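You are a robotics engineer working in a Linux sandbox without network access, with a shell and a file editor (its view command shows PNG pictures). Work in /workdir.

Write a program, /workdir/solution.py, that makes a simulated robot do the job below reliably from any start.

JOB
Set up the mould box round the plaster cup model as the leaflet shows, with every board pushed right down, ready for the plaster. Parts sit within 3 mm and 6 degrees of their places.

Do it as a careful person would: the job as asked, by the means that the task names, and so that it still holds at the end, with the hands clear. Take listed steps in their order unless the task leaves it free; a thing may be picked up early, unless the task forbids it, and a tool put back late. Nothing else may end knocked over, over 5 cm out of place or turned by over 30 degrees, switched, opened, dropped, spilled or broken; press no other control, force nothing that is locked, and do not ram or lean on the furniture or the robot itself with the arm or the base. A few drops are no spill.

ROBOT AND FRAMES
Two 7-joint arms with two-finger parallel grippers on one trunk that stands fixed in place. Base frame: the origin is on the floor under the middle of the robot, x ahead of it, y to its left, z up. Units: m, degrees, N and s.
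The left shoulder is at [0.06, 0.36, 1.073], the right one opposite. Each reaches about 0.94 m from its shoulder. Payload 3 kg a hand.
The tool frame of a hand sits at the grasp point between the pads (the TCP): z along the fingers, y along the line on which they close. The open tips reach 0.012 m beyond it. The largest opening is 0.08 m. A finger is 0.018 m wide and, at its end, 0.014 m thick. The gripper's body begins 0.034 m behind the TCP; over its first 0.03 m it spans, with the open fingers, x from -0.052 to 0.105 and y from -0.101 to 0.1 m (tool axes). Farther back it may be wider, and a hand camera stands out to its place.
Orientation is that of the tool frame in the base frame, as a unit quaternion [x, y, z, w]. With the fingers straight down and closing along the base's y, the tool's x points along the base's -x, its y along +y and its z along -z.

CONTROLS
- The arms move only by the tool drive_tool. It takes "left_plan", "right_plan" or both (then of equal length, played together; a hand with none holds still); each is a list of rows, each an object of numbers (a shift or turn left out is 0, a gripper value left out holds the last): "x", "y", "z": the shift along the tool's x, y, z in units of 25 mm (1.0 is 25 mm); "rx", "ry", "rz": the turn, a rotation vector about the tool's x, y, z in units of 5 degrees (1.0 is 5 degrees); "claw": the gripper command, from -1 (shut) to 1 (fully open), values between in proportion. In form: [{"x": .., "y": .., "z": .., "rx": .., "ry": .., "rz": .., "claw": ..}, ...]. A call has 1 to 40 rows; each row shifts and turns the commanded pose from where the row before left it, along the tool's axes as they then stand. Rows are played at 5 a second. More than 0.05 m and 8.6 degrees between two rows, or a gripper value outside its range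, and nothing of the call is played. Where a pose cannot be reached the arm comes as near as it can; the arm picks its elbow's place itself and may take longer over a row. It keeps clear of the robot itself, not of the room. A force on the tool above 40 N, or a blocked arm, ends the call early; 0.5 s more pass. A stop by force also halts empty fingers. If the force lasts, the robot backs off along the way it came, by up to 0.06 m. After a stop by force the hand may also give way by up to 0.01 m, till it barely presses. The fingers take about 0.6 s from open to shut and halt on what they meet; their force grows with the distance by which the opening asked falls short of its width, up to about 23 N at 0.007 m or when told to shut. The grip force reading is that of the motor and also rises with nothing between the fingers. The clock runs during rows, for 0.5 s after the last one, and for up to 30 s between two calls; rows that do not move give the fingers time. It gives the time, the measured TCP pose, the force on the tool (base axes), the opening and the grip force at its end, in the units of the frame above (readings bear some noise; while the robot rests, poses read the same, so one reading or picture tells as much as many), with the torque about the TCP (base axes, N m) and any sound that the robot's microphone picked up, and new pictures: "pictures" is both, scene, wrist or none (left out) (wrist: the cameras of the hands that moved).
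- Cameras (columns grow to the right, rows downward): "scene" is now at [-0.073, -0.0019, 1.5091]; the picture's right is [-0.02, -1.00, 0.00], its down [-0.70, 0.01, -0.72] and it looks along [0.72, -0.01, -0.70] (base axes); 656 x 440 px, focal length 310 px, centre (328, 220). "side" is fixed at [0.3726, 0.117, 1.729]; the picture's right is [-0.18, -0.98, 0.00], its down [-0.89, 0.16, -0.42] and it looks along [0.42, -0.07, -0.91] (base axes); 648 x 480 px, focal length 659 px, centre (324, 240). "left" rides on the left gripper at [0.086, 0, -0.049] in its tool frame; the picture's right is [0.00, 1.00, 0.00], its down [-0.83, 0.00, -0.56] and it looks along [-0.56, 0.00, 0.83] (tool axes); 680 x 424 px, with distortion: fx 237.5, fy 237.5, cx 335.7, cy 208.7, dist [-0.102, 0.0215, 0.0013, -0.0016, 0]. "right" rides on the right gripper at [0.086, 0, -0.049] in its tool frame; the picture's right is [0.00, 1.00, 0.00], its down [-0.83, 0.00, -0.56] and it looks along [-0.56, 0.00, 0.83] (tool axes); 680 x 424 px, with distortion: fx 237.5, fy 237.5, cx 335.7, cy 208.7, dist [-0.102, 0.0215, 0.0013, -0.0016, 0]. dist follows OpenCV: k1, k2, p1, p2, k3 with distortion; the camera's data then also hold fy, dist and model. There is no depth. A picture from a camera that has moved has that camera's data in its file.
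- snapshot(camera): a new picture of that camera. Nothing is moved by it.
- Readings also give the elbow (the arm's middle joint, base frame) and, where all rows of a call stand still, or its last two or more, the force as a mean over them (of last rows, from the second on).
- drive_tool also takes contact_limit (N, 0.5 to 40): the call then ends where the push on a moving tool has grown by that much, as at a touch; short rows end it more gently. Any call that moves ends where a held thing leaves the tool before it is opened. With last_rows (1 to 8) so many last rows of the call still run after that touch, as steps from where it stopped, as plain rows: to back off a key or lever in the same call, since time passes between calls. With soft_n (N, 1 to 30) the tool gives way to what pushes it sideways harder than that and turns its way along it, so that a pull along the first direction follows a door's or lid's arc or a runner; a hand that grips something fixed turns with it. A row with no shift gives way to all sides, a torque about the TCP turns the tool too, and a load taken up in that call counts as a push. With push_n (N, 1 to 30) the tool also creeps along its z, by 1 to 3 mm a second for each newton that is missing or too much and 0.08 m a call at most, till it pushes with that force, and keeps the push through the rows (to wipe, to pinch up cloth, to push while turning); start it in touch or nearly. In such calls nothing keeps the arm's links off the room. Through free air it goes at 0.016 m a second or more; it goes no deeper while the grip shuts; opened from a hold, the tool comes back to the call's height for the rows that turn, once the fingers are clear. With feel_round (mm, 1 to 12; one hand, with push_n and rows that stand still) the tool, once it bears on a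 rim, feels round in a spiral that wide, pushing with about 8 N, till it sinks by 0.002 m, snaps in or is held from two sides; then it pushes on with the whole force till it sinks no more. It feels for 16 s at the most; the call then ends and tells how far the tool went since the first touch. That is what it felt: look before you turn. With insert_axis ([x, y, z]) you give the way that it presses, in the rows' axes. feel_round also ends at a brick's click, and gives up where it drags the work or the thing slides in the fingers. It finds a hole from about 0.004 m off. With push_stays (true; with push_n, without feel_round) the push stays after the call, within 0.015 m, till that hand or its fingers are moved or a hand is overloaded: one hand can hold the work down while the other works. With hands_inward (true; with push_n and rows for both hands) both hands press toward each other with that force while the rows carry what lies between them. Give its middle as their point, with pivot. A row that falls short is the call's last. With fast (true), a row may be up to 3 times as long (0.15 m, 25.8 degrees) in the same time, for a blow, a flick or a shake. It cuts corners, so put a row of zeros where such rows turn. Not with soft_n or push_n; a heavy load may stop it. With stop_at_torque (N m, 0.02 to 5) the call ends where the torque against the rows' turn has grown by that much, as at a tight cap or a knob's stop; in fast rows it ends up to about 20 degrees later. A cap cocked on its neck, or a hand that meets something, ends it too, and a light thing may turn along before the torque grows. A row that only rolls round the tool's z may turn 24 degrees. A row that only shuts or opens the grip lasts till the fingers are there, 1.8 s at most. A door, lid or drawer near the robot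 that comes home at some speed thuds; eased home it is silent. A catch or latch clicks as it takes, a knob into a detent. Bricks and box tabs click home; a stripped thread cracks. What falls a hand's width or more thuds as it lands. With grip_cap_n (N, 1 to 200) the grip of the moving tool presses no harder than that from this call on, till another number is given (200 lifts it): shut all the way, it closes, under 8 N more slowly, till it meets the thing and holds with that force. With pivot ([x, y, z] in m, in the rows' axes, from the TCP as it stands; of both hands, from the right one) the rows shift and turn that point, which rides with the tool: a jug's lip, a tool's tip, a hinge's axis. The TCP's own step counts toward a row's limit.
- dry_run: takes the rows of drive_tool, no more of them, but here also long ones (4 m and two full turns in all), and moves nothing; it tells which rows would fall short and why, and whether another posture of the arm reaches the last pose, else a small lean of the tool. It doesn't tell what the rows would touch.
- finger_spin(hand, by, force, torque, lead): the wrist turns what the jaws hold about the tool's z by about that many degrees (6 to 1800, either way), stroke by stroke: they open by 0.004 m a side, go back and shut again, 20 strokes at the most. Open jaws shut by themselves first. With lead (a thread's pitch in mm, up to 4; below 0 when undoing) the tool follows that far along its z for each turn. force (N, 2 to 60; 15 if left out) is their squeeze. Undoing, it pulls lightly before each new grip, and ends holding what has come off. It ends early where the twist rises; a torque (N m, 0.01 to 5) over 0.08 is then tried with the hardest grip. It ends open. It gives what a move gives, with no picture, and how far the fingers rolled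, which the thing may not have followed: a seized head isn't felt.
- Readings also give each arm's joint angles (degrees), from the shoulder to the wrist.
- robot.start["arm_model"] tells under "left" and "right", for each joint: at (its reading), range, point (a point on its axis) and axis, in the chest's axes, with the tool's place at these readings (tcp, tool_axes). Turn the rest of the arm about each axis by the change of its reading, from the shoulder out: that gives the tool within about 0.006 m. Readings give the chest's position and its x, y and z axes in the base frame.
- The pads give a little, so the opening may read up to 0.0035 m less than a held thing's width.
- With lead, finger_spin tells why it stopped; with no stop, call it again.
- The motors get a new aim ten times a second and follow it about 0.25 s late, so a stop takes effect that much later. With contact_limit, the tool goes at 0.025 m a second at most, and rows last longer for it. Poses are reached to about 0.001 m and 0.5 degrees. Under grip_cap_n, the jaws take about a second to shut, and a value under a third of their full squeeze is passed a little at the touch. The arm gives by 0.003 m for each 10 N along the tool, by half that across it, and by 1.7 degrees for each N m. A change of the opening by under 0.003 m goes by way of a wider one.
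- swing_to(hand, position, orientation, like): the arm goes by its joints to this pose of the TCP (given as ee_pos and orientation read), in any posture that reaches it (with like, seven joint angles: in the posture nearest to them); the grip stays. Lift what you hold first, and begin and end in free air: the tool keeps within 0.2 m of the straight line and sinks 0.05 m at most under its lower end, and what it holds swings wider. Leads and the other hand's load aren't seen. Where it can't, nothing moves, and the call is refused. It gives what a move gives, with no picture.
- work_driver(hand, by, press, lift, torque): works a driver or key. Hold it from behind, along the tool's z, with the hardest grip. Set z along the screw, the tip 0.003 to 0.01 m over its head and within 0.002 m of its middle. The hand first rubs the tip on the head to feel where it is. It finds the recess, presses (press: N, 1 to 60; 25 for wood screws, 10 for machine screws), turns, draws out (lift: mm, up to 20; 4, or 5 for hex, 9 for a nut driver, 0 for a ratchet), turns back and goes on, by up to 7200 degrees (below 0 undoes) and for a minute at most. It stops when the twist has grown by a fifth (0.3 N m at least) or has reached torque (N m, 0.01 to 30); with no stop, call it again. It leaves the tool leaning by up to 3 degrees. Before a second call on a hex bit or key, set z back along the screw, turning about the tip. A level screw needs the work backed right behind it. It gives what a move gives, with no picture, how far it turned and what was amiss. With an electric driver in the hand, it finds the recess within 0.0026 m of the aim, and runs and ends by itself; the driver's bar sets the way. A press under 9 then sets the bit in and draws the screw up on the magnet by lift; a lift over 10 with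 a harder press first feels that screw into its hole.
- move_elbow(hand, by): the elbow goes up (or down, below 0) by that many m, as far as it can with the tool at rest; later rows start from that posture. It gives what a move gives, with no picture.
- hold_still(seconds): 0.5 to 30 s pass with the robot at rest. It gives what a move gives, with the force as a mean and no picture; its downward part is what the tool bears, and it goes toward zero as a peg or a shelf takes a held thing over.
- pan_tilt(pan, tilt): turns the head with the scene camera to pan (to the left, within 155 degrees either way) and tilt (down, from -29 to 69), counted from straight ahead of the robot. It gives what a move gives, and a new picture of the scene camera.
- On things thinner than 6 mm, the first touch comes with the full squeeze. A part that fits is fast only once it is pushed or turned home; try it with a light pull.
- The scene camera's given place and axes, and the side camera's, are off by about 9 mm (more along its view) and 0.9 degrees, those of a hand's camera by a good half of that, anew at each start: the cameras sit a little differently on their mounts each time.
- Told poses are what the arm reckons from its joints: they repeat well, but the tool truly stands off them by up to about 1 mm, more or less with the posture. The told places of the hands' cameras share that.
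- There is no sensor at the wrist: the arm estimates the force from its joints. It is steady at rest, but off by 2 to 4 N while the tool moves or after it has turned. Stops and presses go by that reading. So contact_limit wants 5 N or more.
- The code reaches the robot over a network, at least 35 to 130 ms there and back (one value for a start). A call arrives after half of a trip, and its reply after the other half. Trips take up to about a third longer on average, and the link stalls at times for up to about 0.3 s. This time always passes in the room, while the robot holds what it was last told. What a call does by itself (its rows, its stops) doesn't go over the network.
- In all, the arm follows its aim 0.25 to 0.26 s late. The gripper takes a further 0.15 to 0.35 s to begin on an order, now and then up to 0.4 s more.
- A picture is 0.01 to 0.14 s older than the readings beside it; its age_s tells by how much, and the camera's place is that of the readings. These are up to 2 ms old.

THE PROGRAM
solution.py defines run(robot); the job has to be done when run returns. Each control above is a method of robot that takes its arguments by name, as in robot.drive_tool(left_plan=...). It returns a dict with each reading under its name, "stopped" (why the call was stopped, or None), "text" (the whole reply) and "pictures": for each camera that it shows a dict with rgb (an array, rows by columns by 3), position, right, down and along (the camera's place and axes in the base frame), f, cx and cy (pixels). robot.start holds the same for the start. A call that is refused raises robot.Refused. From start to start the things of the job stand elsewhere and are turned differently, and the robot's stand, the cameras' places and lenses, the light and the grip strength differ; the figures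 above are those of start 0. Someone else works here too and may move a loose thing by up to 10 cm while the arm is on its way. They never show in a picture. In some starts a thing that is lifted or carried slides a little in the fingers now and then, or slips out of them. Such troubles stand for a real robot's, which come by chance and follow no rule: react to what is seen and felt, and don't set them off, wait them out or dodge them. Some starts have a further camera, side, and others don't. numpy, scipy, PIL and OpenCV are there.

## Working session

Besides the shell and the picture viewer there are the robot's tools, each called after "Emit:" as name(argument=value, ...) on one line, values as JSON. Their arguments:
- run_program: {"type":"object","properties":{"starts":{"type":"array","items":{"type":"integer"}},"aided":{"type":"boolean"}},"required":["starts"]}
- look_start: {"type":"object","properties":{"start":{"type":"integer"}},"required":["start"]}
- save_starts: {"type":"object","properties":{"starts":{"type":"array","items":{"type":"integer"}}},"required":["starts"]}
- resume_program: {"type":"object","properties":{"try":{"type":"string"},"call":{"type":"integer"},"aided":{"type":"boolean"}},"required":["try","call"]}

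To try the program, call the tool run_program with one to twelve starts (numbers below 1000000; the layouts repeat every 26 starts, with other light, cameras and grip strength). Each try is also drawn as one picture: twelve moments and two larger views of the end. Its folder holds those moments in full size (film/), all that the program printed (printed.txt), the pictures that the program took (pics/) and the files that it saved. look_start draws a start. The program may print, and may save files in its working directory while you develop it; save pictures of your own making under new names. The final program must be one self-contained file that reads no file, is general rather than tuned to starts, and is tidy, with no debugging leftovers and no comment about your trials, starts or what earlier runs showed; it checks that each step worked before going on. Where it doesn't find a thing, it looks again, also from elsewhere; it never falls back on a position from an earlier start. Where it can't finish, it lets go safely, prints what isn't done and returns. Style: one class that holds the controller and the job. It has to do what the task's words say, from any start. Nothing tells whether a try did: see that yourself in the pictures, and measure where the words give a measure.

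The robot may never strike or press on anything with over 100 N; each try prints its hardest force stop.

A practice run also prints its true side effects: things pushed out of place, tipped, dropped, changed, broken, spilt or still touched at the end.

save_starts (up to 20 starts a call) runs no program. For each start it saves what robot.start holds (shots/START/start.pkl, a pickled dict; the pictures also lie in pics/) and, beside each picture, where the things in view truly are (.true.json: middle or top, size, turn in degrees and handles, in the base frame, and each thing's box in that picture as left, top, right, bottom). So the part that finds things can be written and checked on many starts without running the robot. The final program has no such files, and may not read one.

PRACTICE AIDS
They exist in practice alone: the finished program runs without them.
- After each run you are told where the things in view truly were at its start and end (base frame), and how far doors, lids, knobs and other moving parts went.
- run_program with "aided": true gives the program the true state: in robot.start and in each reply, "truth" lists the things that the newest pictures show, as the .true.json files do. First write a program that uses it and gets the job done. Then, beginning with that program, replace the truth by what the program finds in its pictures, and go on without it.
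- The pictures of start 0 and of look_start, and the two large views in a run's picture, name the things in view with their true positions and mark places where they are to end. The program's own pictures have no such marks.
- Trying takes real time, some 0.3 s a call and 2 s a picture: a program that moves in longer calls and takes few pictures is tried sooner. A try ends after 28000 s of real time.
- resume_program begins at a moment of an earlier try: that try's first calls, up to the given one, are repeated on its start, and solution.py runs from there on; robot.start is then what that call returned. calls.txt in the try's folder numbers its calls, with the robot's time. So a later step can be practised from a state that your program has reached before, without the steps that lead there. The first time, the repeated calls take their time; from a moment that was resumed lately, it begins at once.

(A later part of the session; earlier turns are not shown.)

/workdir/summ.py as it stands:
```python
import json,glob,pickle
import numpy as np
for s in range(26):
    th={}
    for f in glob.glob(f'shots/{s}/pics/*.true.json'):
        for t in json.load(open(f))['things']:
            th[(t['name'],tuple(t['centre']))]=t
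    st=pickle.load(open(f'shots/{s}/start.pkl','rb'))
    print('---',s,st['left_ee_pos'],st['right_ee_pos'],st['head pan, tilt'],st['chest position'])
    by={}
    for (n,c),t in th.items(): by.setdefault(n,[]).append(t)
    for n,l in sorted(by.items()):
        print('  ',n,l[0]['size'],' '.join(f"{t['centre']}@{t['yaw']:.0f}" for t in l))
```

View /tmp/m0.png

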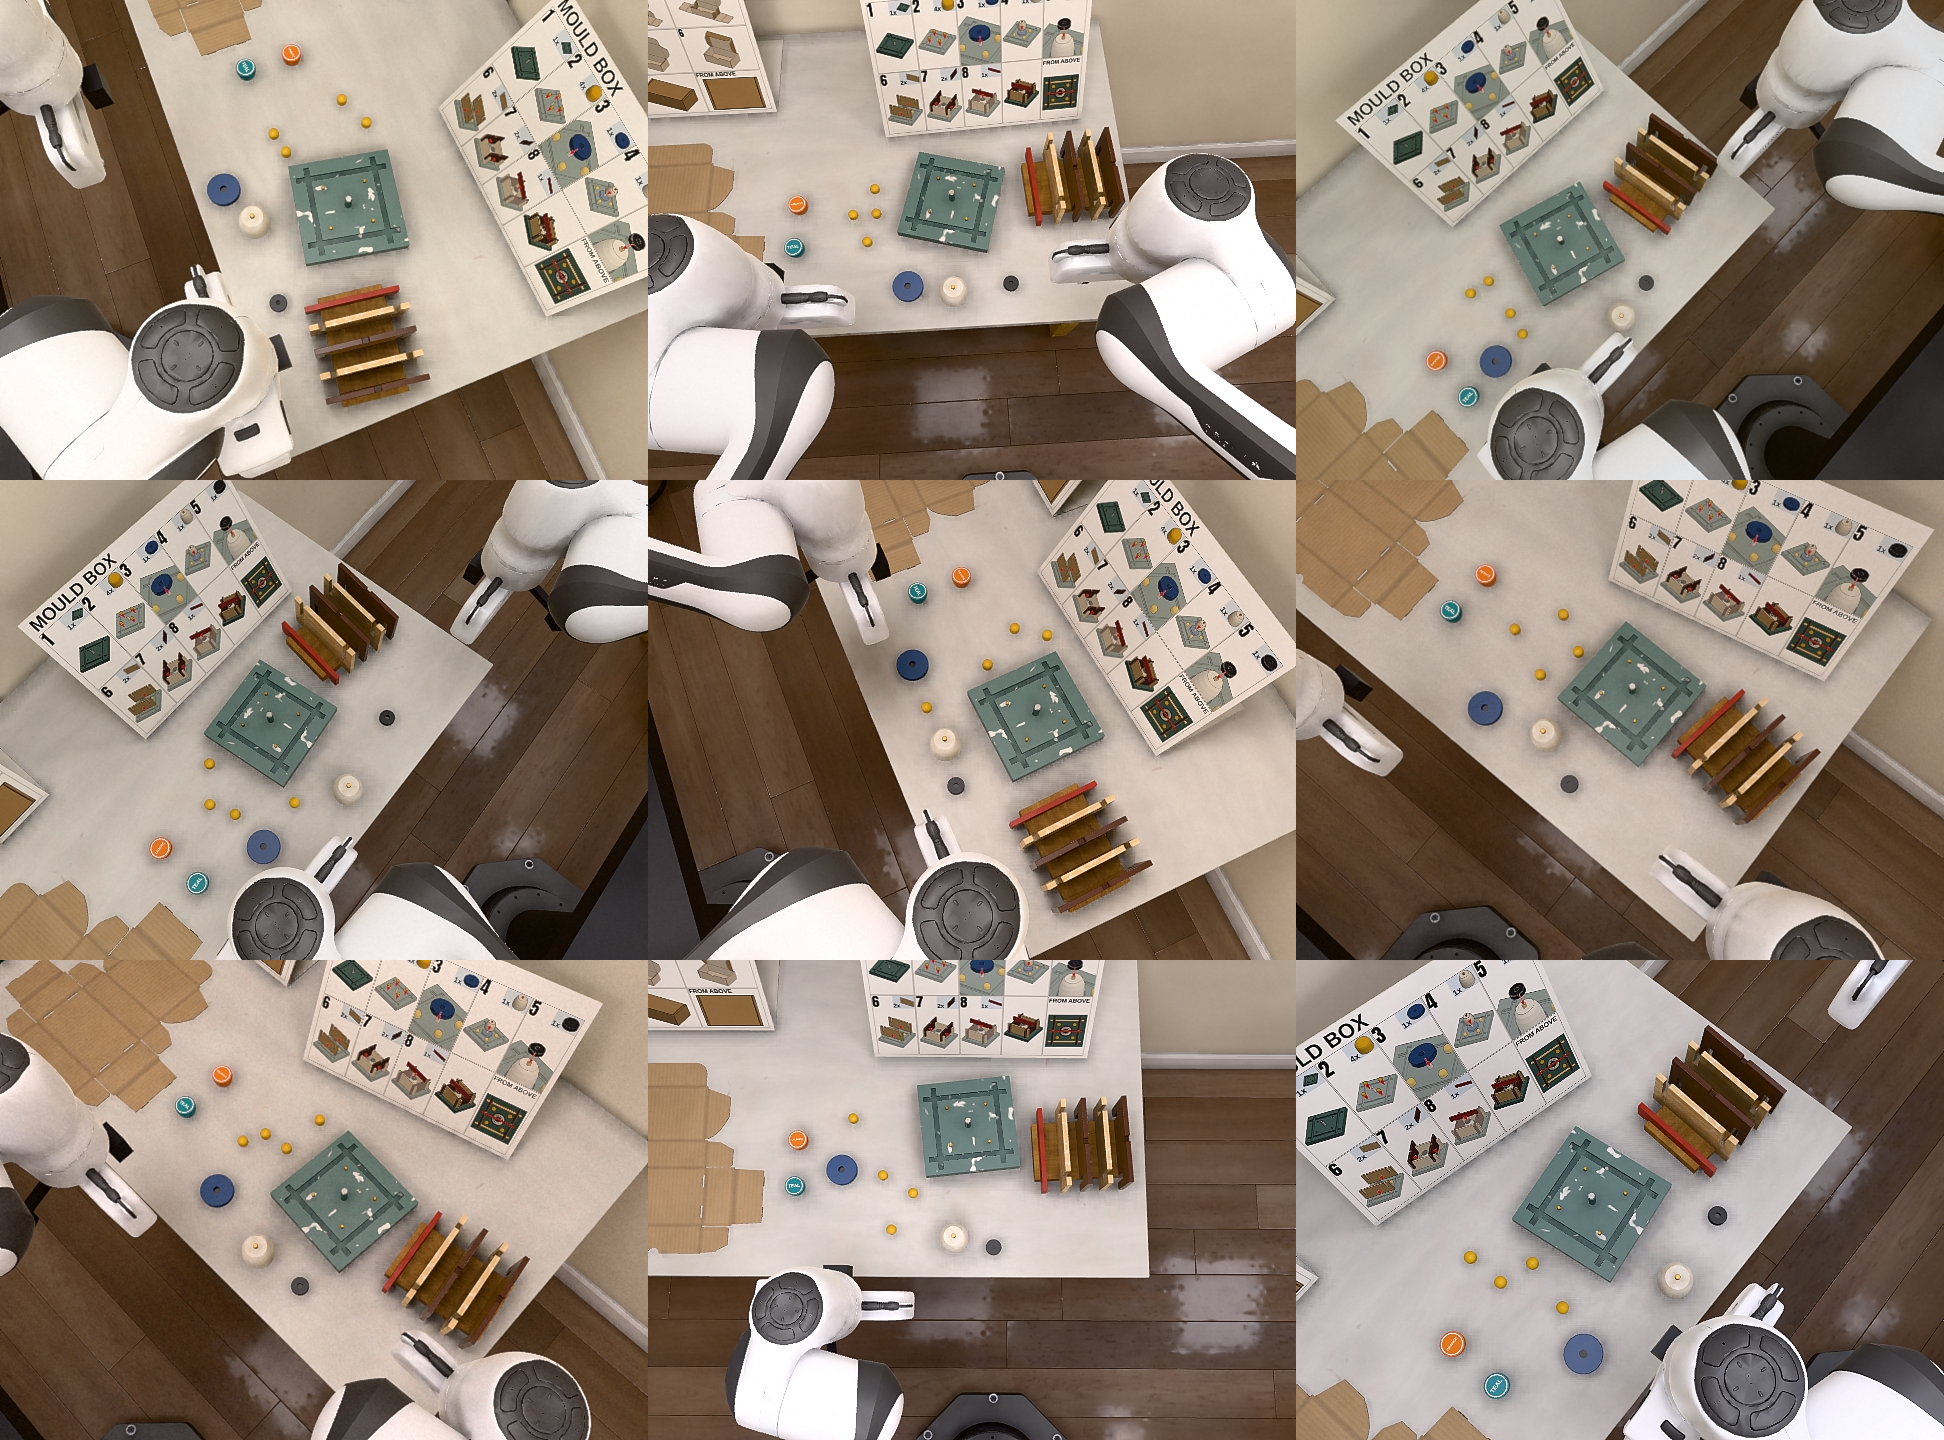

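```bash
cd /workdir; sed -i "s/l\[0\]\['size'\]/l[0].get('size')/; s/{t\['yaw'\]:.0f}/{t.get('yaw')}/" summ.py; python summ.py > /tmp/summ.txt; grep -E "^---" /tmp/summ.txt | cut -c1-100;  for k in casting rack "cup" "ring" "collar" "mould key"; do grep -E "$k" /tmp/summ.txt | grep -v "pouring.*XX" | awk -v k="$k" '{print}' | sed 's/^ *[a-z ]*\[[^]]*\]//' | head -26 > "/tmp/col_${k// /_}"; done; grep "foot ring" /tmp/summ.txt | sed 's/^ *[a-z ]*\[[^]]*\]//' > /tmp/col_ring; paste /tmp/col_casting /tmp/col_rack /tmp/col_cup /tmp/col_ring /tmp/col_collar; cat /tmp/col_mould_key; grep -vE "^---|casting|rack|cup|ring|collar|mould key|cottle|bridge" /tmp/summ.txt | cut -c1-120| sort | uniq -c | sort -rn | head -20; grep -c None /tmp/summ.txt; grep None /tmp/summ.txt | head
```

```text
--- 0 [0.5191, 0.1914, 0.988] [0.6301, -0.2713, 1.0065] [-1.2, 44.3] [0.0001, -0.0002, 1.073]
--- 1 [0.4769, 0.1941, 1.0768] [0.5623, -0.1546, 1.0724] [0.7, 43.6] [0.0001, 0.0002, 1.0731]
--- 2 [0.5087, 0.2944, 1.0656] [0.5551, -0.1444, 1.0285] [2.7, 43.3] [0.0001, -0.0001, 1.073]
--- 3 [0.5772, 0.2262, 1.0816] [0.6374, -0.2149, 1.0791] [7.2, 42.9] [-0.0002, 0.0, 1.0731]
--- 4 [0.551, 0.3097, 1.0021] [0.6031, -0.2115, 0.9911] [3.0, 43.6] [0.0002, -0.0001, 1.073]
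--- 5 [0.5988, 0.2866, 0.9861] [0.5704, -0.1732, 1.0617] [2.0, 42.8] [-0.0, 0.0001, 1.073]
--- 6 [0.4949, 0.2647, 0.9943] [0.6065, -0.2338, 1.0878] [-0.2, 44.1] [-0.0, -0.0001, 1.073]
--- 7 [0.5207, 0.2323, 1.0214] [0.6295, -0.2614, 0.9876] [-0.2, 43.9] [-0.0002, 0.0, 1.0729]
--- 8 [0.498, 0.2307, 1.0233] [0.3803, -0.6315, 1.0517] [1.2, 43.3] [0.0001, 0.0001, 1.073]
--- 9 [0.5308, 0.2112, 1.045] [0.6442, -0.2562, 1.092] [3.6, 43.8] [0.0, 0.0001, 1.073]
--- 10 [0.5365, 0.2164, 0.9961] [0.6156, -0.2165, 1.0393] [-1.3, 44.4] [-0.0002, 0.0001, 1.0729]
--- 11 [0.6161, 0.2973, 1.0523] [0.6336, -0.1733, 1.0281] [-14.9, 35.1] [-0.0002, 0.0, 1.073]
--- 12 [0.513, 0.3039, 1.0731] [0.5251, -0.1315, 1.0824] [-3.5, 45.5] [-0.0, 0.0, 1.0732]
--- 13 [0.5297, 0.2908, 1.0464] [0.6353, -0.1624, 1.0441] [-1.2, 44.2] [-0.0001, -0.0002, 1.073]
--- 14 [0.5074, 0.287, 1.0434] [0.6464, -0.2303, 1.0746] [2.7, 43.6] [0.0, 0.0001, 1.0731]
--- 15 [0.5072, 0.1936, 1.0281] [0.5347, -0.1812, 0.9963] [-3.3, 44.7] [-0.0002, 0.0002, 1.0732]
--- 16 [0.4699, 0.2885, 1.0469] [0.5916, -0.1741, 1.0689] [0.4, 44.3] [-0.0001, -0.0, 1.073]
--- 17 [0.5995, 0.3534, 1.0698] [0.3854, -0.6245, 1.0243] [1.8, 44.3] [-0.0, -0.0, 1.0729]
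--- 18 [0.5141, 0.128, 1.0557] [0.487, -0.2981, 1.0217] [-5.7, 48.6] [0.0, -0.0, 1.0733]
--- 19 [0.4803, 0.2182, 0.995] [0.5585, -0.181, 1.021] [4.8, 43.3] [0.0002, -0.0, 1.073]
--- 20 [0.4816, 0.1892, 0.9891] [0.5947, -0.2411, 0.996] [3.4, 43.4] [0.0001, 0.0001, 1.0731]
--- 21 [0.4619, 0.2455, 1.0536] [0.6022, -0.2472, 1.0647] [12.0, 34.8] [0.0001, 0.0002, 1.0729]
--- 22 [0.5225, 0.3029, 1.0519] [0.4864, -0.1969, 1.0209] [-3.2, 45.6] [-0.0001, 0.0, 1.0733]
--- 23 [0.5596, 0.25, 1.082] [0.6076, -0.1608, 1.0309] [-1.6, 45.0] [0.0, 0.0001, 1.0729]
--- 24 [0.4819, 0.2392, 1.0277] [0.5094, -0.2075, 1.065] [1.5, 43.7] [-0.0001, -0.0, 1.0729]
--- 25 [0.5309, 0.3053, 1.0624] [0.5273, -0.1305, 1.0592] [-1.7, 43.3] [0.0001, -0.0001, 1.0729]
 [0.782, 0.047, 0.769]@-91.0	 [0.757, -0.152, 0.751]@-92.0	 [0.622, 0.101, 0.766]@-95.0	 [0.63, 0.023, 0.745]@-92.0	 [0.761, 0.305, 0.746]@-82.0
 [0.79, 0.073, 0.769]@-101.0	 [0.724, -0.157, 0.751]@-98.0	 [0.629, 0.106, 0.766]@-80.0	 [0.618, -0.041, 0.745]@-75.0	 [0.599, 0.184, 0.746]@-87.0
 [0.796, 0.081, 0.769]@-105.0	 [0.818, -0.157, 0.751]@-87.0	 [0.61, 0.086, 0.766]@-90.0	 [0.622, -0.024, 0.745]@-112.0	 [0.627, 0.173, 0.746]@-82.0
 [0.798, 0.071, 0.769]@-106.0	 [0.752, -0.153, 0.751]@-83.0	 [0.616, 0.092, 0.766]@-86.0	 [0.627, 0.011, 0.745]@-64.0	 [0.727, 0.315, 0.746]@-113.0
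 [0.807, 0.092, 0.769]@-84.0	 [0.826, -0.133, 0.751]@-99.0	 [0.615, 0.103, 0.766]@-72.0	 [0.643, -0.054, 0.745]@-81.0	 [0.668, 0.276, 0.746]@-116.0
 [0.812, 0.08, 0.769]@-88.0	 [0.8, -0.159, 0.751]@-83.0	 [0.646, 0.095, 0.766]@-96.0	 [0.634, 0.021, 0.745]@-96.0	 [0.65, 0.26, 0.746]@-87.0
 [0.8, 0.049, 0.769]@-91.0	 [0.744, -0.142, 0.751]@-94.0	 [0.651, 0.116, 0.766]@-82.0	 [0.613, 0.033, 0.745]@-86.0	 [0.622, 0.229, 0.746]@-64.0
 [0.783, 0.06, 0.769]@-95.0	 [0.801, -0.143, 0.751]@-129.0	 [0.618, 0.102, 0.766]@-107.0	 [0.625, 0.011, 0.745]@-109.0	 [0.645, 0.233, 0.746]@-95.0
 [0.833, 0.063, 0.769]@-84.0	 [0.823, -0.161, 0.751]@-82.0	 [0.618, 0.088, 0.766]@-111.0	 [0.601, 0.014, 0.745]@-56.0	 [0.748, 0.305, 0.746]@-122.0
 [0.786, 0.093, 0.769]@-83.0	 [0.695, -0.116, 0.751]@-90.0	 [0.611, 0.104, 0.766]@-75.0	 [0.624, -0.018, 0.745]@-63.0	 [0.648, 0.277, 0.746]@-80.0
 [0.794, 0.095, 0.769]@-89.0	 [0.711, -0.138, 0.751]@-69.0	 [0.658, 0.1, 0.766]@-92.0	 [0.584, 0.065, 0.745]@-94.0	 [0.702, 0.284, 0.746]@-87.0
 [0.79, 0.064, 0.769]@-85.0	 [0.774, -0.155, 0.751]@-86.0	 [0.612, 0.095, 0.766]@-98.0	 [0.654, 0.032, 0.745]@-87.0	 [0.674, 0.217, 0.746]@-96.0
 [0.778, 0.082, 0.769]@-89.0	 [0.732, -0.138, 0.751]@-122.0	 [0.607, 0.118, 0.766]@-105.0	 [0.628, 0.03, 0.745]@-62.0	 [0.643, 0.259, 0.746]@-103.0
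 [0.783, 0.101, 0.769]@-85.0	 [0.69, -0.125, 0.751]@-90.0	 [0.622, 0.092, 0.766]@-98.0	 [0.602, 0.013, 0.745]@-85.0	 [0.612, 0.231, 0.746]@-71.0
 [0.776, 0.087, 0.769]@-90.0	 [0.463, -0.032, 0.751]@-165.0	 [0.629, 0.113, 0.766]@-68.0	 [0.652, -0.082, 0.745]@-61.0	 [0.62, 0.216, 0.746]@-64.0
 [0.797, 0.09, 0.769]@-85.0	 [0.7, -0.16, 0.751]@-104.0	 [0.619, 0.108, 0.766]@-94.0	 [0.638, 0.016, 0.745]@-82.0	 [0.624, 0.241, 0.746]@-57.0
 [0.822, 0.095, 0.769]@-83.0	 [0.699, -0.164, 0.751]@-99.0	 [0.649, 0.094, 0.766]@-63.0	 [0.623, 0.026, 0.745]@-87.0	 [0.609, 0.241, 0.746]@-88.0
 [0.776, 0.09, 0.769]@-90.0	 [0.807, -0.157, 0.751]@-77.0	 [0.606, 0.124, 0.766]@-97.0	 [0.629, -0.051, 0.745]@-84.0	 [0.75, 0.291, 0.746]@-79.0
 [0.686, -0.092, 0.769]@-179.0	 [0.713, -0.156, 0.751]@-101.0	 [0.699, 0.066, 0.766]@-157.0	 [0.585, 0.098, 0.745]@-175.0	 [0.874, 0.028, 0.746]@172.0
 [0.812, 0.075, 0.769]@-82.0	 [0.797, -0.136, 0.751]@-80.0	 [0.653, 0.113, 0.766]@-69.0	 [0.665, 0.016, 0.745]@-88.0	 [0.665, 0.271, 0.746]@-64.0
 [0.815, 0.072, 0.769]@-74.0	 [0.801, -0.155, 0.751]@-85.0	 [0.597, 0.121, 0.766]@-103.0	 [0.647, -0.002, 0.745]@-87.0	 [0.665, 0.265, 0.746]@-69.0
 [0.806, 0.082, 0.769]@-107.0	 [0.731, -0.15, 0.751]@-119.0	 [0.643, 0.084, 0.766]@-90.0	 [0.673, -0.093, 0.745]@-124.0	 [0.63, 0.227, 0.746]@-61.0
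 [0.792, 0.087, 0.769]@-83.0		 [0.635, 0.123, 0.766]@-102.0	 [0.638, -0.015, 0.745]@-117.0	 [0.604, 0.211, 0.746]@-84.0
 [0.814, 0.094, 0.769]@-95.0		 [0.623, 0.104, 0.766]@-51.0	 [0.607, 0.028, 0.745]@-93.0	 [0.657, 0.232, 0.746]@-56.0
 [0.791, 0.059, 0.769]@-98.0		 [0.601, 0.124, 0.766]@-82.0	 [0.611, 0.024, 0.745]@-110.0	 [0.725, 0.305, 0.746]@-87.0
 [0.813, 0.084, 0.769]@-80.0		 [0.623, 0.117, 0.766]@-103.0	 [0.621, 0.031, 0.745]@-100.0	 [0.67, 0.288, 0.746]@-76.0
 [0.647, 0.167, 0.748]@-118.0 [0.78, 0.175, 0.748]@-90.0 [0.853, 0.247, 0.748]@-115.0 [0.818, 0.172, 0.748]@-67.0
 [0.719, 0.254, 0.748]@-71.0 [0.86, 0.273, 0.748]@-127.0 [0.727, 0.212, 0.748]@-98.0 [0.885, 0.213, 0.748]@-73.0
 [0.781, 0.281, 0.748]@-117.0 [0.722, 0.252, 0.748]@-91.0 [0.836, 0.238, 0.748]@-86.0 [0.781, 0.234, 0.748]@-103.0
 [0.728, 0.246, 0.748]@-92.0 [0.773, 0.235, 0.748]@-67.0 [0.848, 0.222, 0.748]@-73.0 [0.856, 0.263, 0.748]@-119.0
 [0.793, 0.28, 0.748]@-61.0 [0.676, 0.181, 0.748]@-121.0 [0.746, 0.265, 0.748]@-72.0 [0.845, 0.226, 0.748]@-84.0
 [0.642, 0.174, 0.748]@-104.0 [0.777, 0.206, 0.748]@-63.0 [0.855, 0.253, 0.748]@-100.0 [0.904, 0.216, 0.748]@-107.0
 [0.762, 0.285, 0.748]@-50.0 [0.727, 0.196, 0.748]@-73.0 [0.837, 0.236, 0.748]@-85.0 [0.801, 0.171, 0.748]@-93.0
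 [0.741, 0.27, 0.748]@-123.0 [0.78, 0.25, 0.748]@-95.0 [0.785, 0.203, 0.748]@-67.0 [0.867, 0.199, 0.748]@-63.0
 [0.634, 0.208, 0.748]@-77.0 [0.704, 0.168, 0.748]@-119.0 [0.738, 0.227, 0.748]@-117.0 [0.851, 0.287, 0.748]@-90.0
 [0.815, 0.277, 0.748]@-72.0 [0.717, 0.246, 0.748]@-113.0 [0.797, 0.224, 0.748]@-53.0 [0.876, 0.279, 0.748]@-65.0
 [0.74, 0.211, 0.748]@-90.0 [0.777, 0.225, 0.748]@-103.0 [0.783, 0.277, 0.748]@-119.0 [0.87, 0.275, 0.748]@-78.0
 [0.746, 0.21, 0.748]@-67.0 [0.741, 0.257, 0.748]@-122.0 [0.819, 0.26, 0.748]@-72.0 [0.882, 0.276, 0.748]@-93.0
 [0.821, 0.29, 0.748]@-64.0 [0.758, 0.209, 0.748]@-72.0 [0.713, 0.226, 0.748]@-81.0 [0.877, 0.241, 0.748]@-103.0
 [0.728, 0.225, 0.748]@-104.0 [0.79, 0.248, 0.748]@-85.0 [0.912, 0.193, 0.748]@-74.0 [0.846, 0.257, 0.748]@-111.0
 [0.743, 0.212, 0.748]@-98.0 [0.922, 0.164, 0.748]@-59.0 [0.805, 0.223, 0.748]@-120.0 [0.856, 0.285, 0.748]@-92.0
 [0.84, 0.283, 0.748]@-75.0 [0.769, 0.275, 0.748]@-90.0 [0.799, 0.214, 0.748]@-107.0 [0.893, 0.278, 0.748]@-72.0
 [0.851, 0.265, 0.748]@-103.0 [0.748, 0.236, 0.748]@-77.0 [0.851, 0.226, 0.748]@-83.0 [0.915, 0.251, 0.748]@-96.0
 [0.643, 0.18, 0.748]@-80.0 [0.682, 0.222, 0.748]@-66.0 [0.788, 0.214, 0.748]@-96.0 [0.905, 0.226, 0.748]@-116.0
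 [0.877, -0.044, 0.748]@-160.0 [0.801, 0.03, 0.748]@168.0 [0.803, -0.26, 0.748]@-174.0 [0.814, -0.094, 0.748]@154.0
 [0.663, 0.183, 0.748]@-102.0 [0.771, 0.217, 0.748]@-64.0 [0.794, 0.279, 0.748]@-118.0 [0.854, 0.262, 0.748]@-92.0
 [0.732, 0.268, 0.748]@-87.0 [0.757, 0.218, 0.748]@-110.0 [0.812, 0.279, 0.748]@-76.0 [0.91, 0.23, 0.748]@-71.0
 [0.773, 0.271, 0.748]@-60.0 [0.705, 0.233, 0.748]@-99.0 [0.784, 0.226, 0.748]@-112.0 [0.864, 0.26, 0.748]@-119.0
 [0.735, 0.221, 0.748]@-88.0 [0.852, 0.278, 0.748]@-50.0 [0.756, 0.263, 0.748]@-120.0 [0.923, 0.255, 0.748]@-127.0
 [0.771, 0.279, 0.748]@-99.0 [0.849, 0.279, 0.748]@-92.0 [0.826, 0.226, 0.748]@-94.0 [0.885, 0.242, 0.748]@-94.0
 [0.679, 0.215, 0.748]@-80.0 [0.801, 0.246, 0.748]@-111.0 [0.756, 0.244, 0.748]@-55.0 [0.872, 0.288, 0.748]@-126.0
 [0.673, 0.225, 0.748]@-78.0 [0.785, 0.253, 0.748]@-124.0 [0.864, 0.232, 0.748]@-99.0 [0.843, 0.281, 0.748]@-98.0
     19    colour pot [0.037, 0.037, 0.021] [0.715, 0.392, 0.75]@-84.0
     16    brown mailer right inner wall None [0.697, 0.484, 0.741]@None
      6    colour pot [0.037, 0.037, 0.021] [0.715, 0.392, 0.75]@-84.0 [0.805, 0.39, 0.75]@-84.0
      3    brown mailer right front ear None [0.616, 0.547, 0.741]@None
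      1    mould box leaflet [0.42, 0.193, 0.265] [0.65, -0.413, 0.873]@180.0
      1    brown mailer right wall top None [0.697, 0.513, 0.741]@None
20
   brown mailer right inner wall None [0.697, 0.484, 0.741]@None
   brown mailer right inner wall None [0.697, 0.484, 0.741]@None
   brown mailer right inner wall None [0.697, 0.484, 0.741]@None
   brown mailer right front ear None [0.616, 0.547, 0.741]@None
   brown mailer right inner wall None [0.697, 0.484, 0.741]@None
   brown mailer right inner wall None [0.697, 0.484, 0.741]@None
   brown mailer right front ear None [0.616, 0.547, 0.741]@None
   brown mailer right inner wall None [0.697, 0.484, 0.741]@None
   brown mailer right inner wall None [0.697, 0.484, 0.741]@None
   brown mailer right inner wall None [0.697, 0.484, 0.741]@None
```

```bash
cd /workdir; python -c "
from PIL import Image
import pickle
W=Image.new('RGB',(648*3,480*3))
for i,k in enumerate([10,11,12,14,17,18,21,22,24]):
    s=pickle.load(open(f'shots/{k}/start.pkl','rb'))
    W.paste(Image.fromarray(s['pictures']['side']['rgb']),((i%3)*648,(i//3)*480))
W.save(f'/tmp/m0.png')
W=Image.new('RGB',(656*3,440*2))
for i,k in enumerate([8,11,12,17,18,21]):
    s=pickle.load(open(f'shots/{k}/start.pkl','rb'))
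    W.paste(Image.fromarray(s['pictures']['scene']['rgb']),((i%3)*656,(i//3)*440))
W.save(f'/tmp/m1.png')
"; grep -A12 -E "^--- (18|11|21|7) " /tmp/summ.txt
```

```text
--- 7 [0.5207, 0.2323, 1.0214] [0.6295, -0.2614, 0.9876] [-0.2, 43.9] [-0.0002, 0.0, 1.0729]
   board rack [0.18, 0.11, 0.022] [0.8, -0.159, 0.751]@-83.0
   bridge bar [0.16, 0.009, 0.034] [0.791, -0.086, 0.763]@7.0
   brown mailer right inner wall None [0.697, 0.484, 0.741]@None
   casting plate [0.18, 0.18, 0.058] [0.783, 0.06, 0.769]@-95.0
   colour pot [0.037, 0.037, 0.021] [0.715, 0.392, 0.75]@-84.0
   dark cottle board [0.16, 0.009, 0.085] [0.8, -0.159, 0.788]@7.0 [0.809, -0.233, 0.788]@7.0
   foot ring [0.03, 0.03, 0.01] [0.625, 0.011, 0.745]@-109.0
   mould key [0.019, 0.019, 0.016] [0.741, 0.27, 0.748]@-123.0 [0.78, 0.25, 0.748]@-95.0 [0.785, 0.203, 0.748]@-67.0 [0.867, 0.199, 0.748]@-63.0
   pale cottle board [0.16, 0.009, 0.085] [0.796, -0.123, 0.788]@7.0 [0.805, -0.196, 0.788]@7.0
   plaster cup model [0.054, 0.054, 0.052] [0.618, 0.102, 0.766]@-107.0
   pouring collar [0.059, 0.059, 0.012] [0.645, 0.233, 0.746]@-95.0
--- 8 [0.498, 0.2307, 1.0233] [0.3803, -0.6315, 1.0517] [1.2, 43.3] [0.0001, 0.0001, 1.073]
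--
--- 11 [0.6161, 0.2973, 1.0523] [0.6336, -0.1733, 1.0281] [-14.9, 35.1] [-0.0002, 0.0, 1.073]
   board rack [0.18, 0.11, 0.022] [0.823, -0.161, 0.751]@-82.0
   bridge bar [0.16, 0.009, 0.034] [0.813, -0.088, 0.763]@8.0
   casting plate [0.18, 0.18, 0.058] [0.79, 0.064, 0.769]@-85.0
   colour pot [0.037, 0.037, 0.021] [0.715, 0.392, 0.75]@-84.0 [0.805, 0.39, 0.75]@-84.0
   dark cottle board [0.16, 0.009, 0.085] [0.823, -0.161, 0.788]@8.0 [0.833, -0.235, 0.788]@8.0
   foot ring [0.03, 0.03, 0.01] [0.654, 0.032, 0.745]@-87.0
   mould key [0.019, 0.019, 0.016] [0.746, 0.21, 0.748]@-67.0 [0.741, 0.257, 0.748]@-122.0 [0.819, 0.26, 0.748]@-72.0 [0.882, 0.276, 0.748]@-93.0
   pale cottle board [0.16, 0.009, 0.085] [0.818, -0.125, 0.788]@8.0 [0.828, -0.198, 0.788]@8.0
   plaster cup model [0.054, 0.054, 0.052] [0.612, 0.095, 0.766]@-98.0
   pouring collar [0.059, 0.059, 0.012] [0.674, 0.217, 0.746]@-96.0
--- 12 [0.513, 0.3039, 1.0731] [0.5251, -0.1315, 1.0824] [-3.5, 45.5] [-0.0, 0.0, 1.0732]
   board rack [0.18, 0.11, 0.022] [0.695, -0.116, 0.751]@-90.0
--
--- 18 [0.5141, 0.128, 1.0557] [0.487, -0.2981, 1.0217] [-5.7, 48.6] [0.0, -0.0, 1.0733]
   board rack [0.18, 0.11, 0.022] [0.463, -0.032, 0.751]@-165.0
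   bridge bar [0.16, 0.009, 0.034] [0.534, -0.012, 0.763]@-75.0
   casting plate [0.18, 0.18, 0.058] [0.686, -0.092, 0.769]@-179.0
   dark cottle board [0.16, 0.009, 0.085] [0.463, -0.032, 0.788]@-75.0 [0.391, -0.052, 0.788]@-75.0
   foot ring [0.03, 0.03, 0.01] [0.585, 0.098, 0.745]@-175.0
   mould box leaflet [0.42, 0.193, 0.265] [0.65, -0.413, 0.873]@180.0
   mould key [0.019, 0.019, 0.016] [0.877, -0.044, 0.748]@-160.0 [0.801, 0.03, 0.748]@168.0 [0.803, -0.26, 0.748]@-174.0 [0.814, -0.094, 0.748]@154.0
   pale cottle board [0.16, 0.009, 0.085] [0.498, -0.022, 0.788]@-75.0 [0.427, -0.042, 0.788]@-75.0
   plaster cup model [0.054, 0.054, 0.052] [0.699, 0.066, 0.766]@-157.0
   pouring collar [0.059, 0.059, 0.012] [0.874, 0.028, 0.746]@172.0
--- 19 [0.4803, 0.2182, 0.995] [0.5585, -0.181, 1.021] [4.8, 43.3] [0.0002, -0.0, 1.073]
   board rack [0.18, 0.11, 0.022] [0.7, -0.16, 0.751]@-104.0
--
--- 21 [0.4619, 0.2455, 1.0536] [0.6022, -0.2472, 1.0647] [12.0, 34.8] [0.0001, 0.0002, 1.0729]
   board rack [0.18, 0.11, 0.022] [0.807, -0.157, 0.751]@-77.0
   bridge bar [0.16, 0.009, 0.034] [0.791, -0.085, 0.763]@13.0
   casting plate [0.18, 0.18, 0.058] [0.806, 0.082, 0.769]@-107.0
   colour pot [0.037, 0.037, 0.021] [0.715, 0.392, 0.75]@-84.0
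   dark cottle board [0.16, 0.009, 0.085] [0.807, -0.157, 0.788]@13.0 [0.824, -0.229, 0.788]@13.0
   foot ring [0.03, 0.03, 0.01] [0.673, -0.093, 0.745]@-124.0
   mould key [0.019, 0.019, 0.016] [0.773, 0.271, 0.748]@-60.0 [0.705, 0.233, 0.748]@-99.0 [0.784, 0.226, 0.748]@-112.0 [0.864, 0.26, 0.748]@-119.0
   pale cottle board [0.16, 0.009, 0.085] [0.799, -0.121, 0.788]@13.0 [0.816, -0.193, 0.788]@13.0
   plaster cup model [0.054, 0.054, 0.052] [0.643, 0.084, 0.766]@-90.0
   pouring collar [0.059, 0.059, 0.012] [0.63, 0.227, 0.746]@-61.0
--- 22 [0.5225, 0.3029, 1.0519] [0.4864, -0.1969, 1.0209] [-3.2, 45.6] [-0.0001, 0.0, 1.0733]
   board rack [0.18, 0.11, 0.022] [0.713, -0.156, 0.751]@-101.0
```

View /tmp/m0.png

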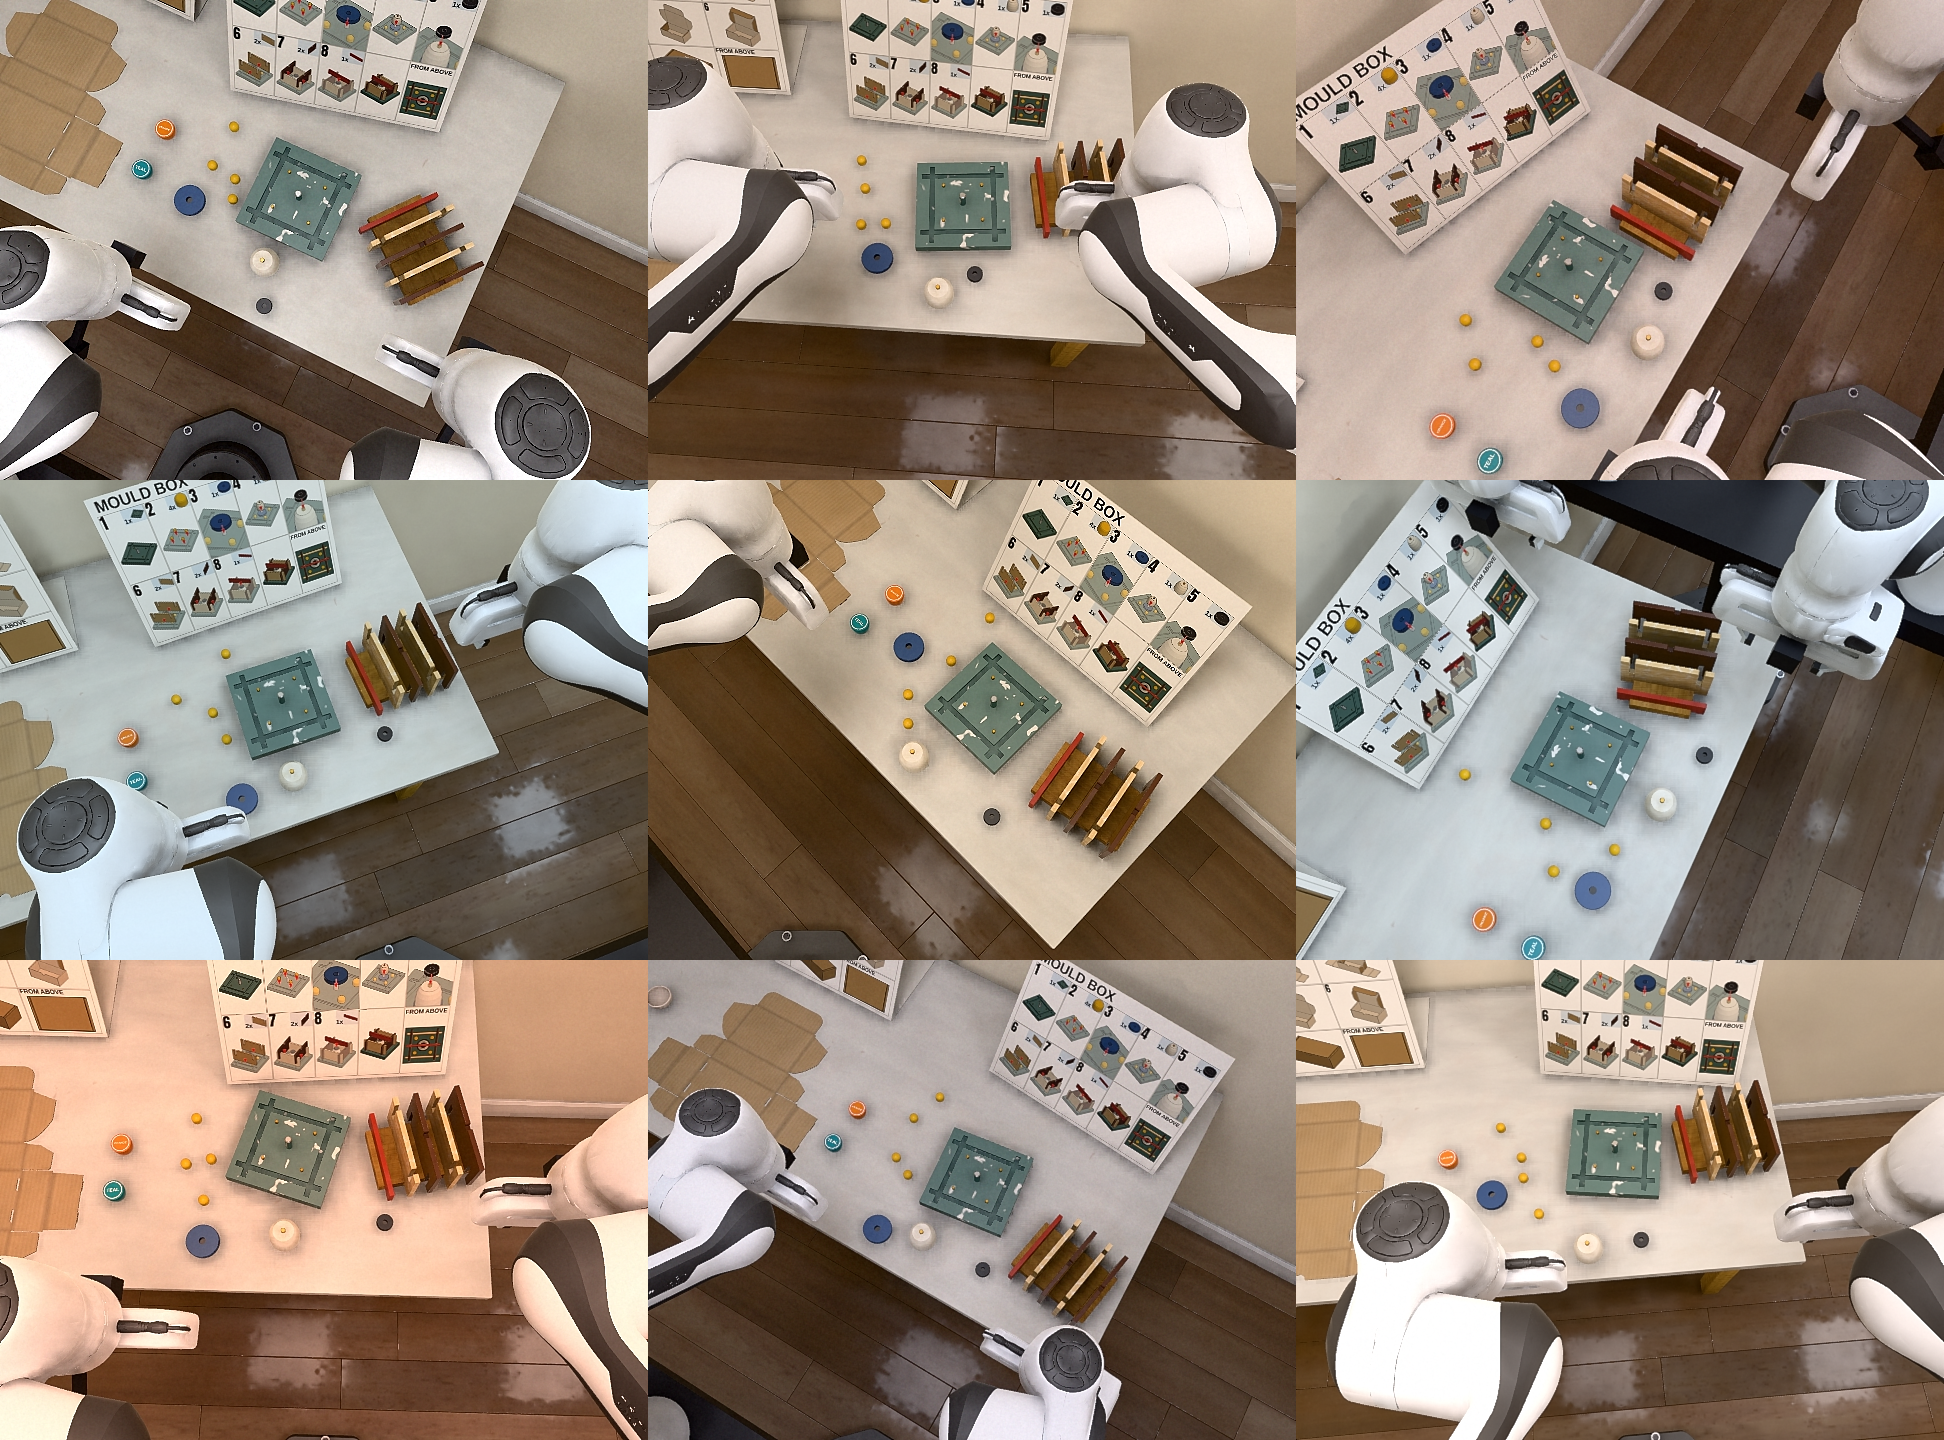

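View /tmp/m1.png

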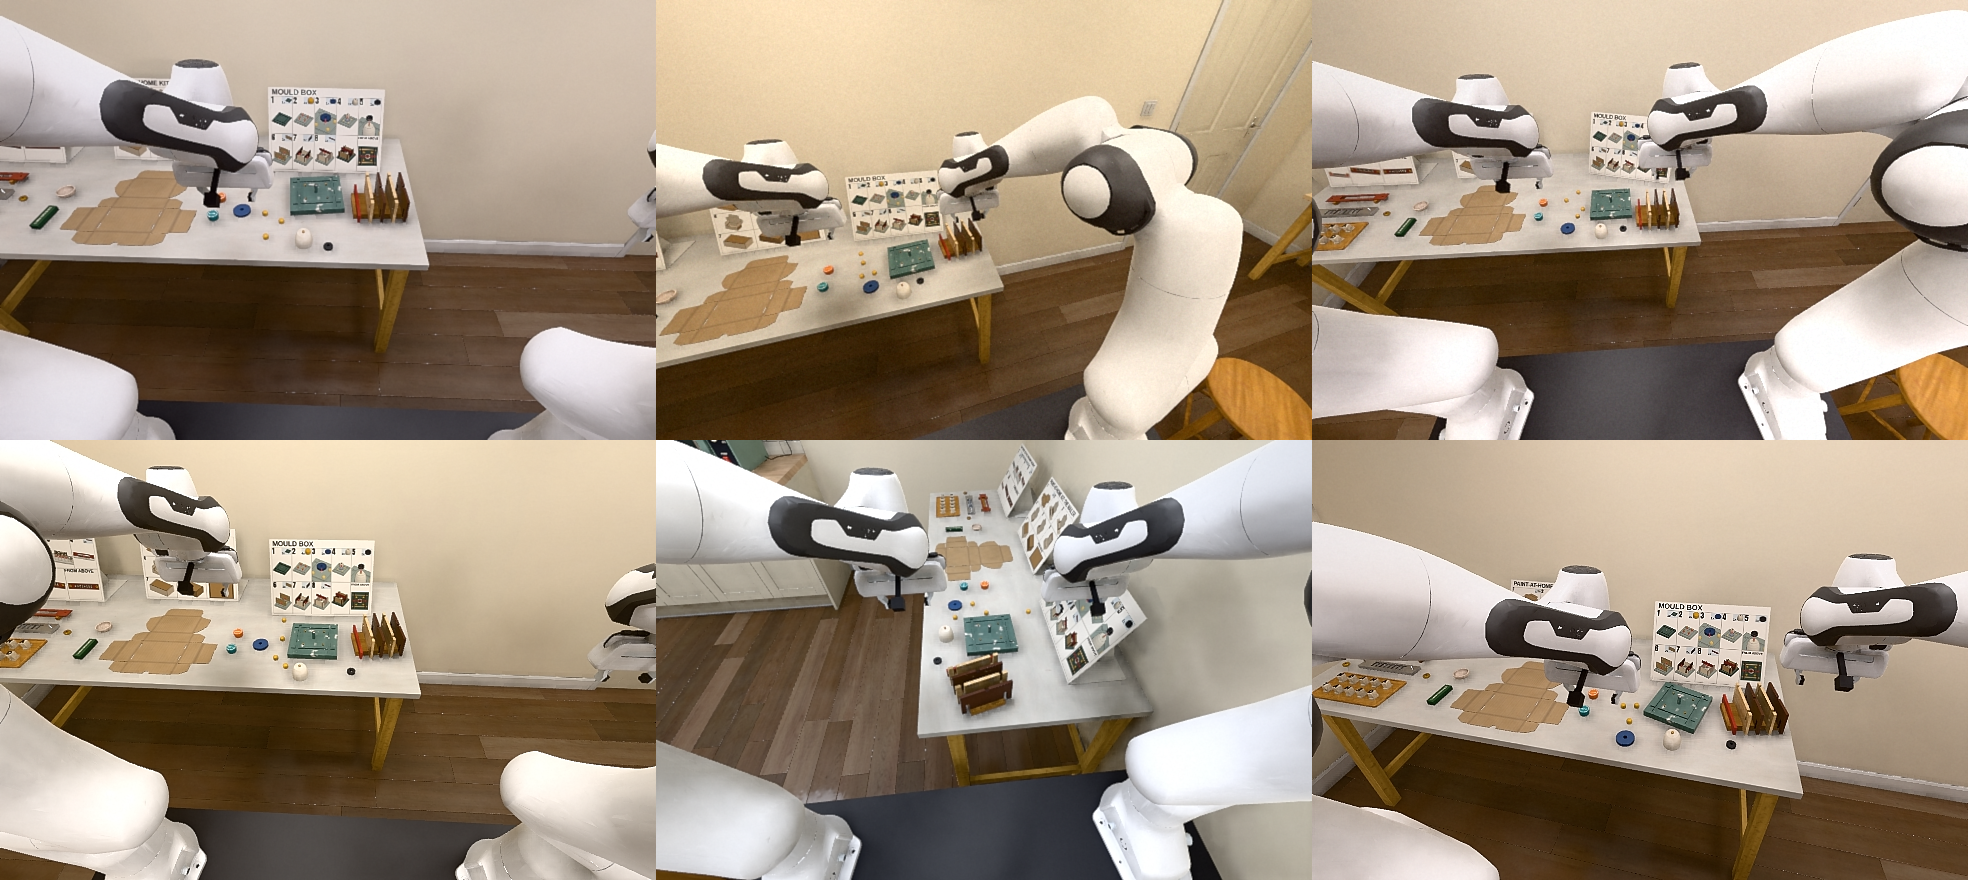

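```bash
cd /workdir; mkdir -p dev; cat > dev/base.py <<'E'
import numpy as np, pickle, time
from scipy.spatial.transform import Rotation as Rot

def down(yaw, tilt=0.0):
    """tool rotation: fingers down; yaw=0: camera behind, looking to +x; tilt>0 points the fingers forward"""
    return Rot.from_euler('z', yaw, degrees=True).as_matrix() @ Rot.from_euler('y', -tilt, degrees=True).as_matrix() @ np.diag([-1., 1, -1])

class B:
    def __init__(s, robot):
        s.r = robot; s.last = robot.start; s.state = dict(robot.start); s.log = []
    def upd(s, r):
        s.last = r; s.state.update({k: v for k, v in r.items() if k != 'pictures'}); return r
    def pose(s, h):
        return np.array(s.state[h + '_ee_pos']), Rot.from_quat(s.state[h + '_orientation']).as_matrix()
    def rows(s, h, p, R, step=0.04, astep=8.0, claw=None, start=None):
        p0, R0 = start or s.pose(h)
        rv = Rot.from_matrix(R0.T @ R).as_rotvec()
        n = int(max(1, np.ceil(np.linalg.norm(p - p0) / step), np.ceil(np.degrees(np.linalg.norm(rv)) / astep)))
        out = []
        Rc = R0
        for i in range(n):
            d = Rc.T @ (p - p0) / n / 0.025
            a = np.degrees(rv) / n / 5
            row = dict(x=d[0], y=d[1], z=d[2], rx=a[0], ry=a[1], rz=a[2])
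            row = {k: float(v) for k, v in row.items()}
            if claw is not None: row['claw'] = claw
            out.append(row)
            Rc = Rc @ Rot.from_rotvec(rv / n).as_matrix()
        return out
    def move(s, h, p, R=None, step=0.04, astep=8.0, claw=None, hold=0, **kw):
        p = np.array(p, float)
        if R is None: R = s.pose(h)[1]
        rows = s.rows(h, p, R, step, astep, claw) + [{'x': 0.0}] * hold
        for i in range(0, len(rows), 40):
            r = s.upd(s.r.drive_tool(**{h + '_plan': rows[i:i + 40]}, **kw))
            if r['stopped']: break
        q, Q = s.pose(h)
        print(f"{h} t={r['time']:.1f} to {np.round(p,4)} err {np.round((q-p)*1000,1)} ang {np.degrees(Rot.from_matrix(R.T@Q).magnitude()):.2f} F {r[h+'_ft_force']} open {r[h+'_opening']} {r['stopped'] or ''}")
        return r
    def claw(s, h, w, **kw):
        r = s.upd(s.r.drive_tool(**{h + '_plan': [{'claw': float(np.clip(w / 0.04 - 1, -1, 1))}]}, **kw))
        print('claw', w, r[h + '_opening'], r[h + '_grip_force'], r['stopped'])
        return r
    def snap(s, cam, tag=''):
        r = s.upd(s.r.snapshot(camera=cam))
        pic = r['pictures'][cam]
        s.log.append(dict(tag=tag, cam=cam, pic=pic, state={k: v for k, v in s.state.items() if k != 'pictures'}))
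        return pic
    def save(s, name='log.pkl'):
        pickle.dump(s.log, open(name, 'wb'))
E
cat > dev/ex1.py <<'E'
def run(robot):
    b = B(robot)
    print(robot.start['truth'])
    h = 'left'
    def cam_at(h, c, yaw, tilt):
        R = down(yaw, tilt)
        return np.array(c) - R @ np.array([0.086, 0, -0.049]), R
    b.move('right', [0.45, -0.45, 1.05], down(0))
    # leaflet
    for y in (0.17, 0.05, -0.05):
        p, R = cam_at(h, [0.87, y, 1.0], -15, 10)
        p, R = cam_at(h, [0.86, y, 1.02], 0, 15)
        b.move(h, p, R, hold=2); b.snap(h, 'leaflet')
    print(b.last['text'])
    for yaw in (0, 45, -60):
        b.move(h, [0.782, 0.047, 0.88], down(yaw), hold=2); b.snap(h, 'plate')
    p, R = cam_at(h, [0.76, 0.047, 0.93], 0, -25)
    b.move(h, p, R, hold=2); b.snap(h, 'plate')
    b.move(h, [0.782, 0.047, 0.88], down(0), hold=2)
    b.move(h, [0.782, 0.047, 0.825], down(0), hold=2); b.snap(h, 'plate')
    b.move(h, [0.782, 0.047, 0.88], down(-90), hold=2); b.snap(h, 'plate')
    b.move(h, [0.76, -0.05, 0.88], down(-90), hold=2); b.snap(h, 'rack')
    b.move(h, [0.76, -0.05, 0.88], down(-90, 25), hold=2); b.snap(h, 'rack')
    b.move(h, [0.76, 0.0, 0.9], down(0), hold=2)
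    b.move(h, [0.80, 0.21, 0.88], down(0), hold=2)
    b.move(h, [0.80, 0.175, 0.79], down(0), hold=2); b.snap(h, 'keys')
    b.move(h, [0.761, 0.305, 0.79], down(0), hold=2); b.snap(h, 'collar')
    b.move(h, [0.622, 0.101, 0.86], down(0), hold=2)
    b.move(h, [0.622, 0.101, 0.82], down(0), hold=2); b.snap(h, 'cup')
    b.move(h, [0.622, 0.101, 0.82], down(0, 25), hold=2); b.snap(h, 'cup')
    b.move(h, [0.5, 0.3, 1.0], down(0), hold=2)
    h = 'right'
    b.move(h, [0.757, -0.152, 0.92], down(0), hold=2); b.snap(h, 'rack')
    b.move(h, [0.757, -0.152, 0.87], down(0), hold=2); b.snap(h, 'rack')
    b.move(h, [0.757, -0.24, 0.88], down(80), hold=2); b.snap(h, 'rack')
    b.move(h, [0.757, -0.28, 0.86], down(80, 20), hold=2); b.snap(h, 'rack')
    print(b.last)
    b.save()
E
cat dev/base.py dev/ex1.py > solution.py
```

```text
(no output)
```

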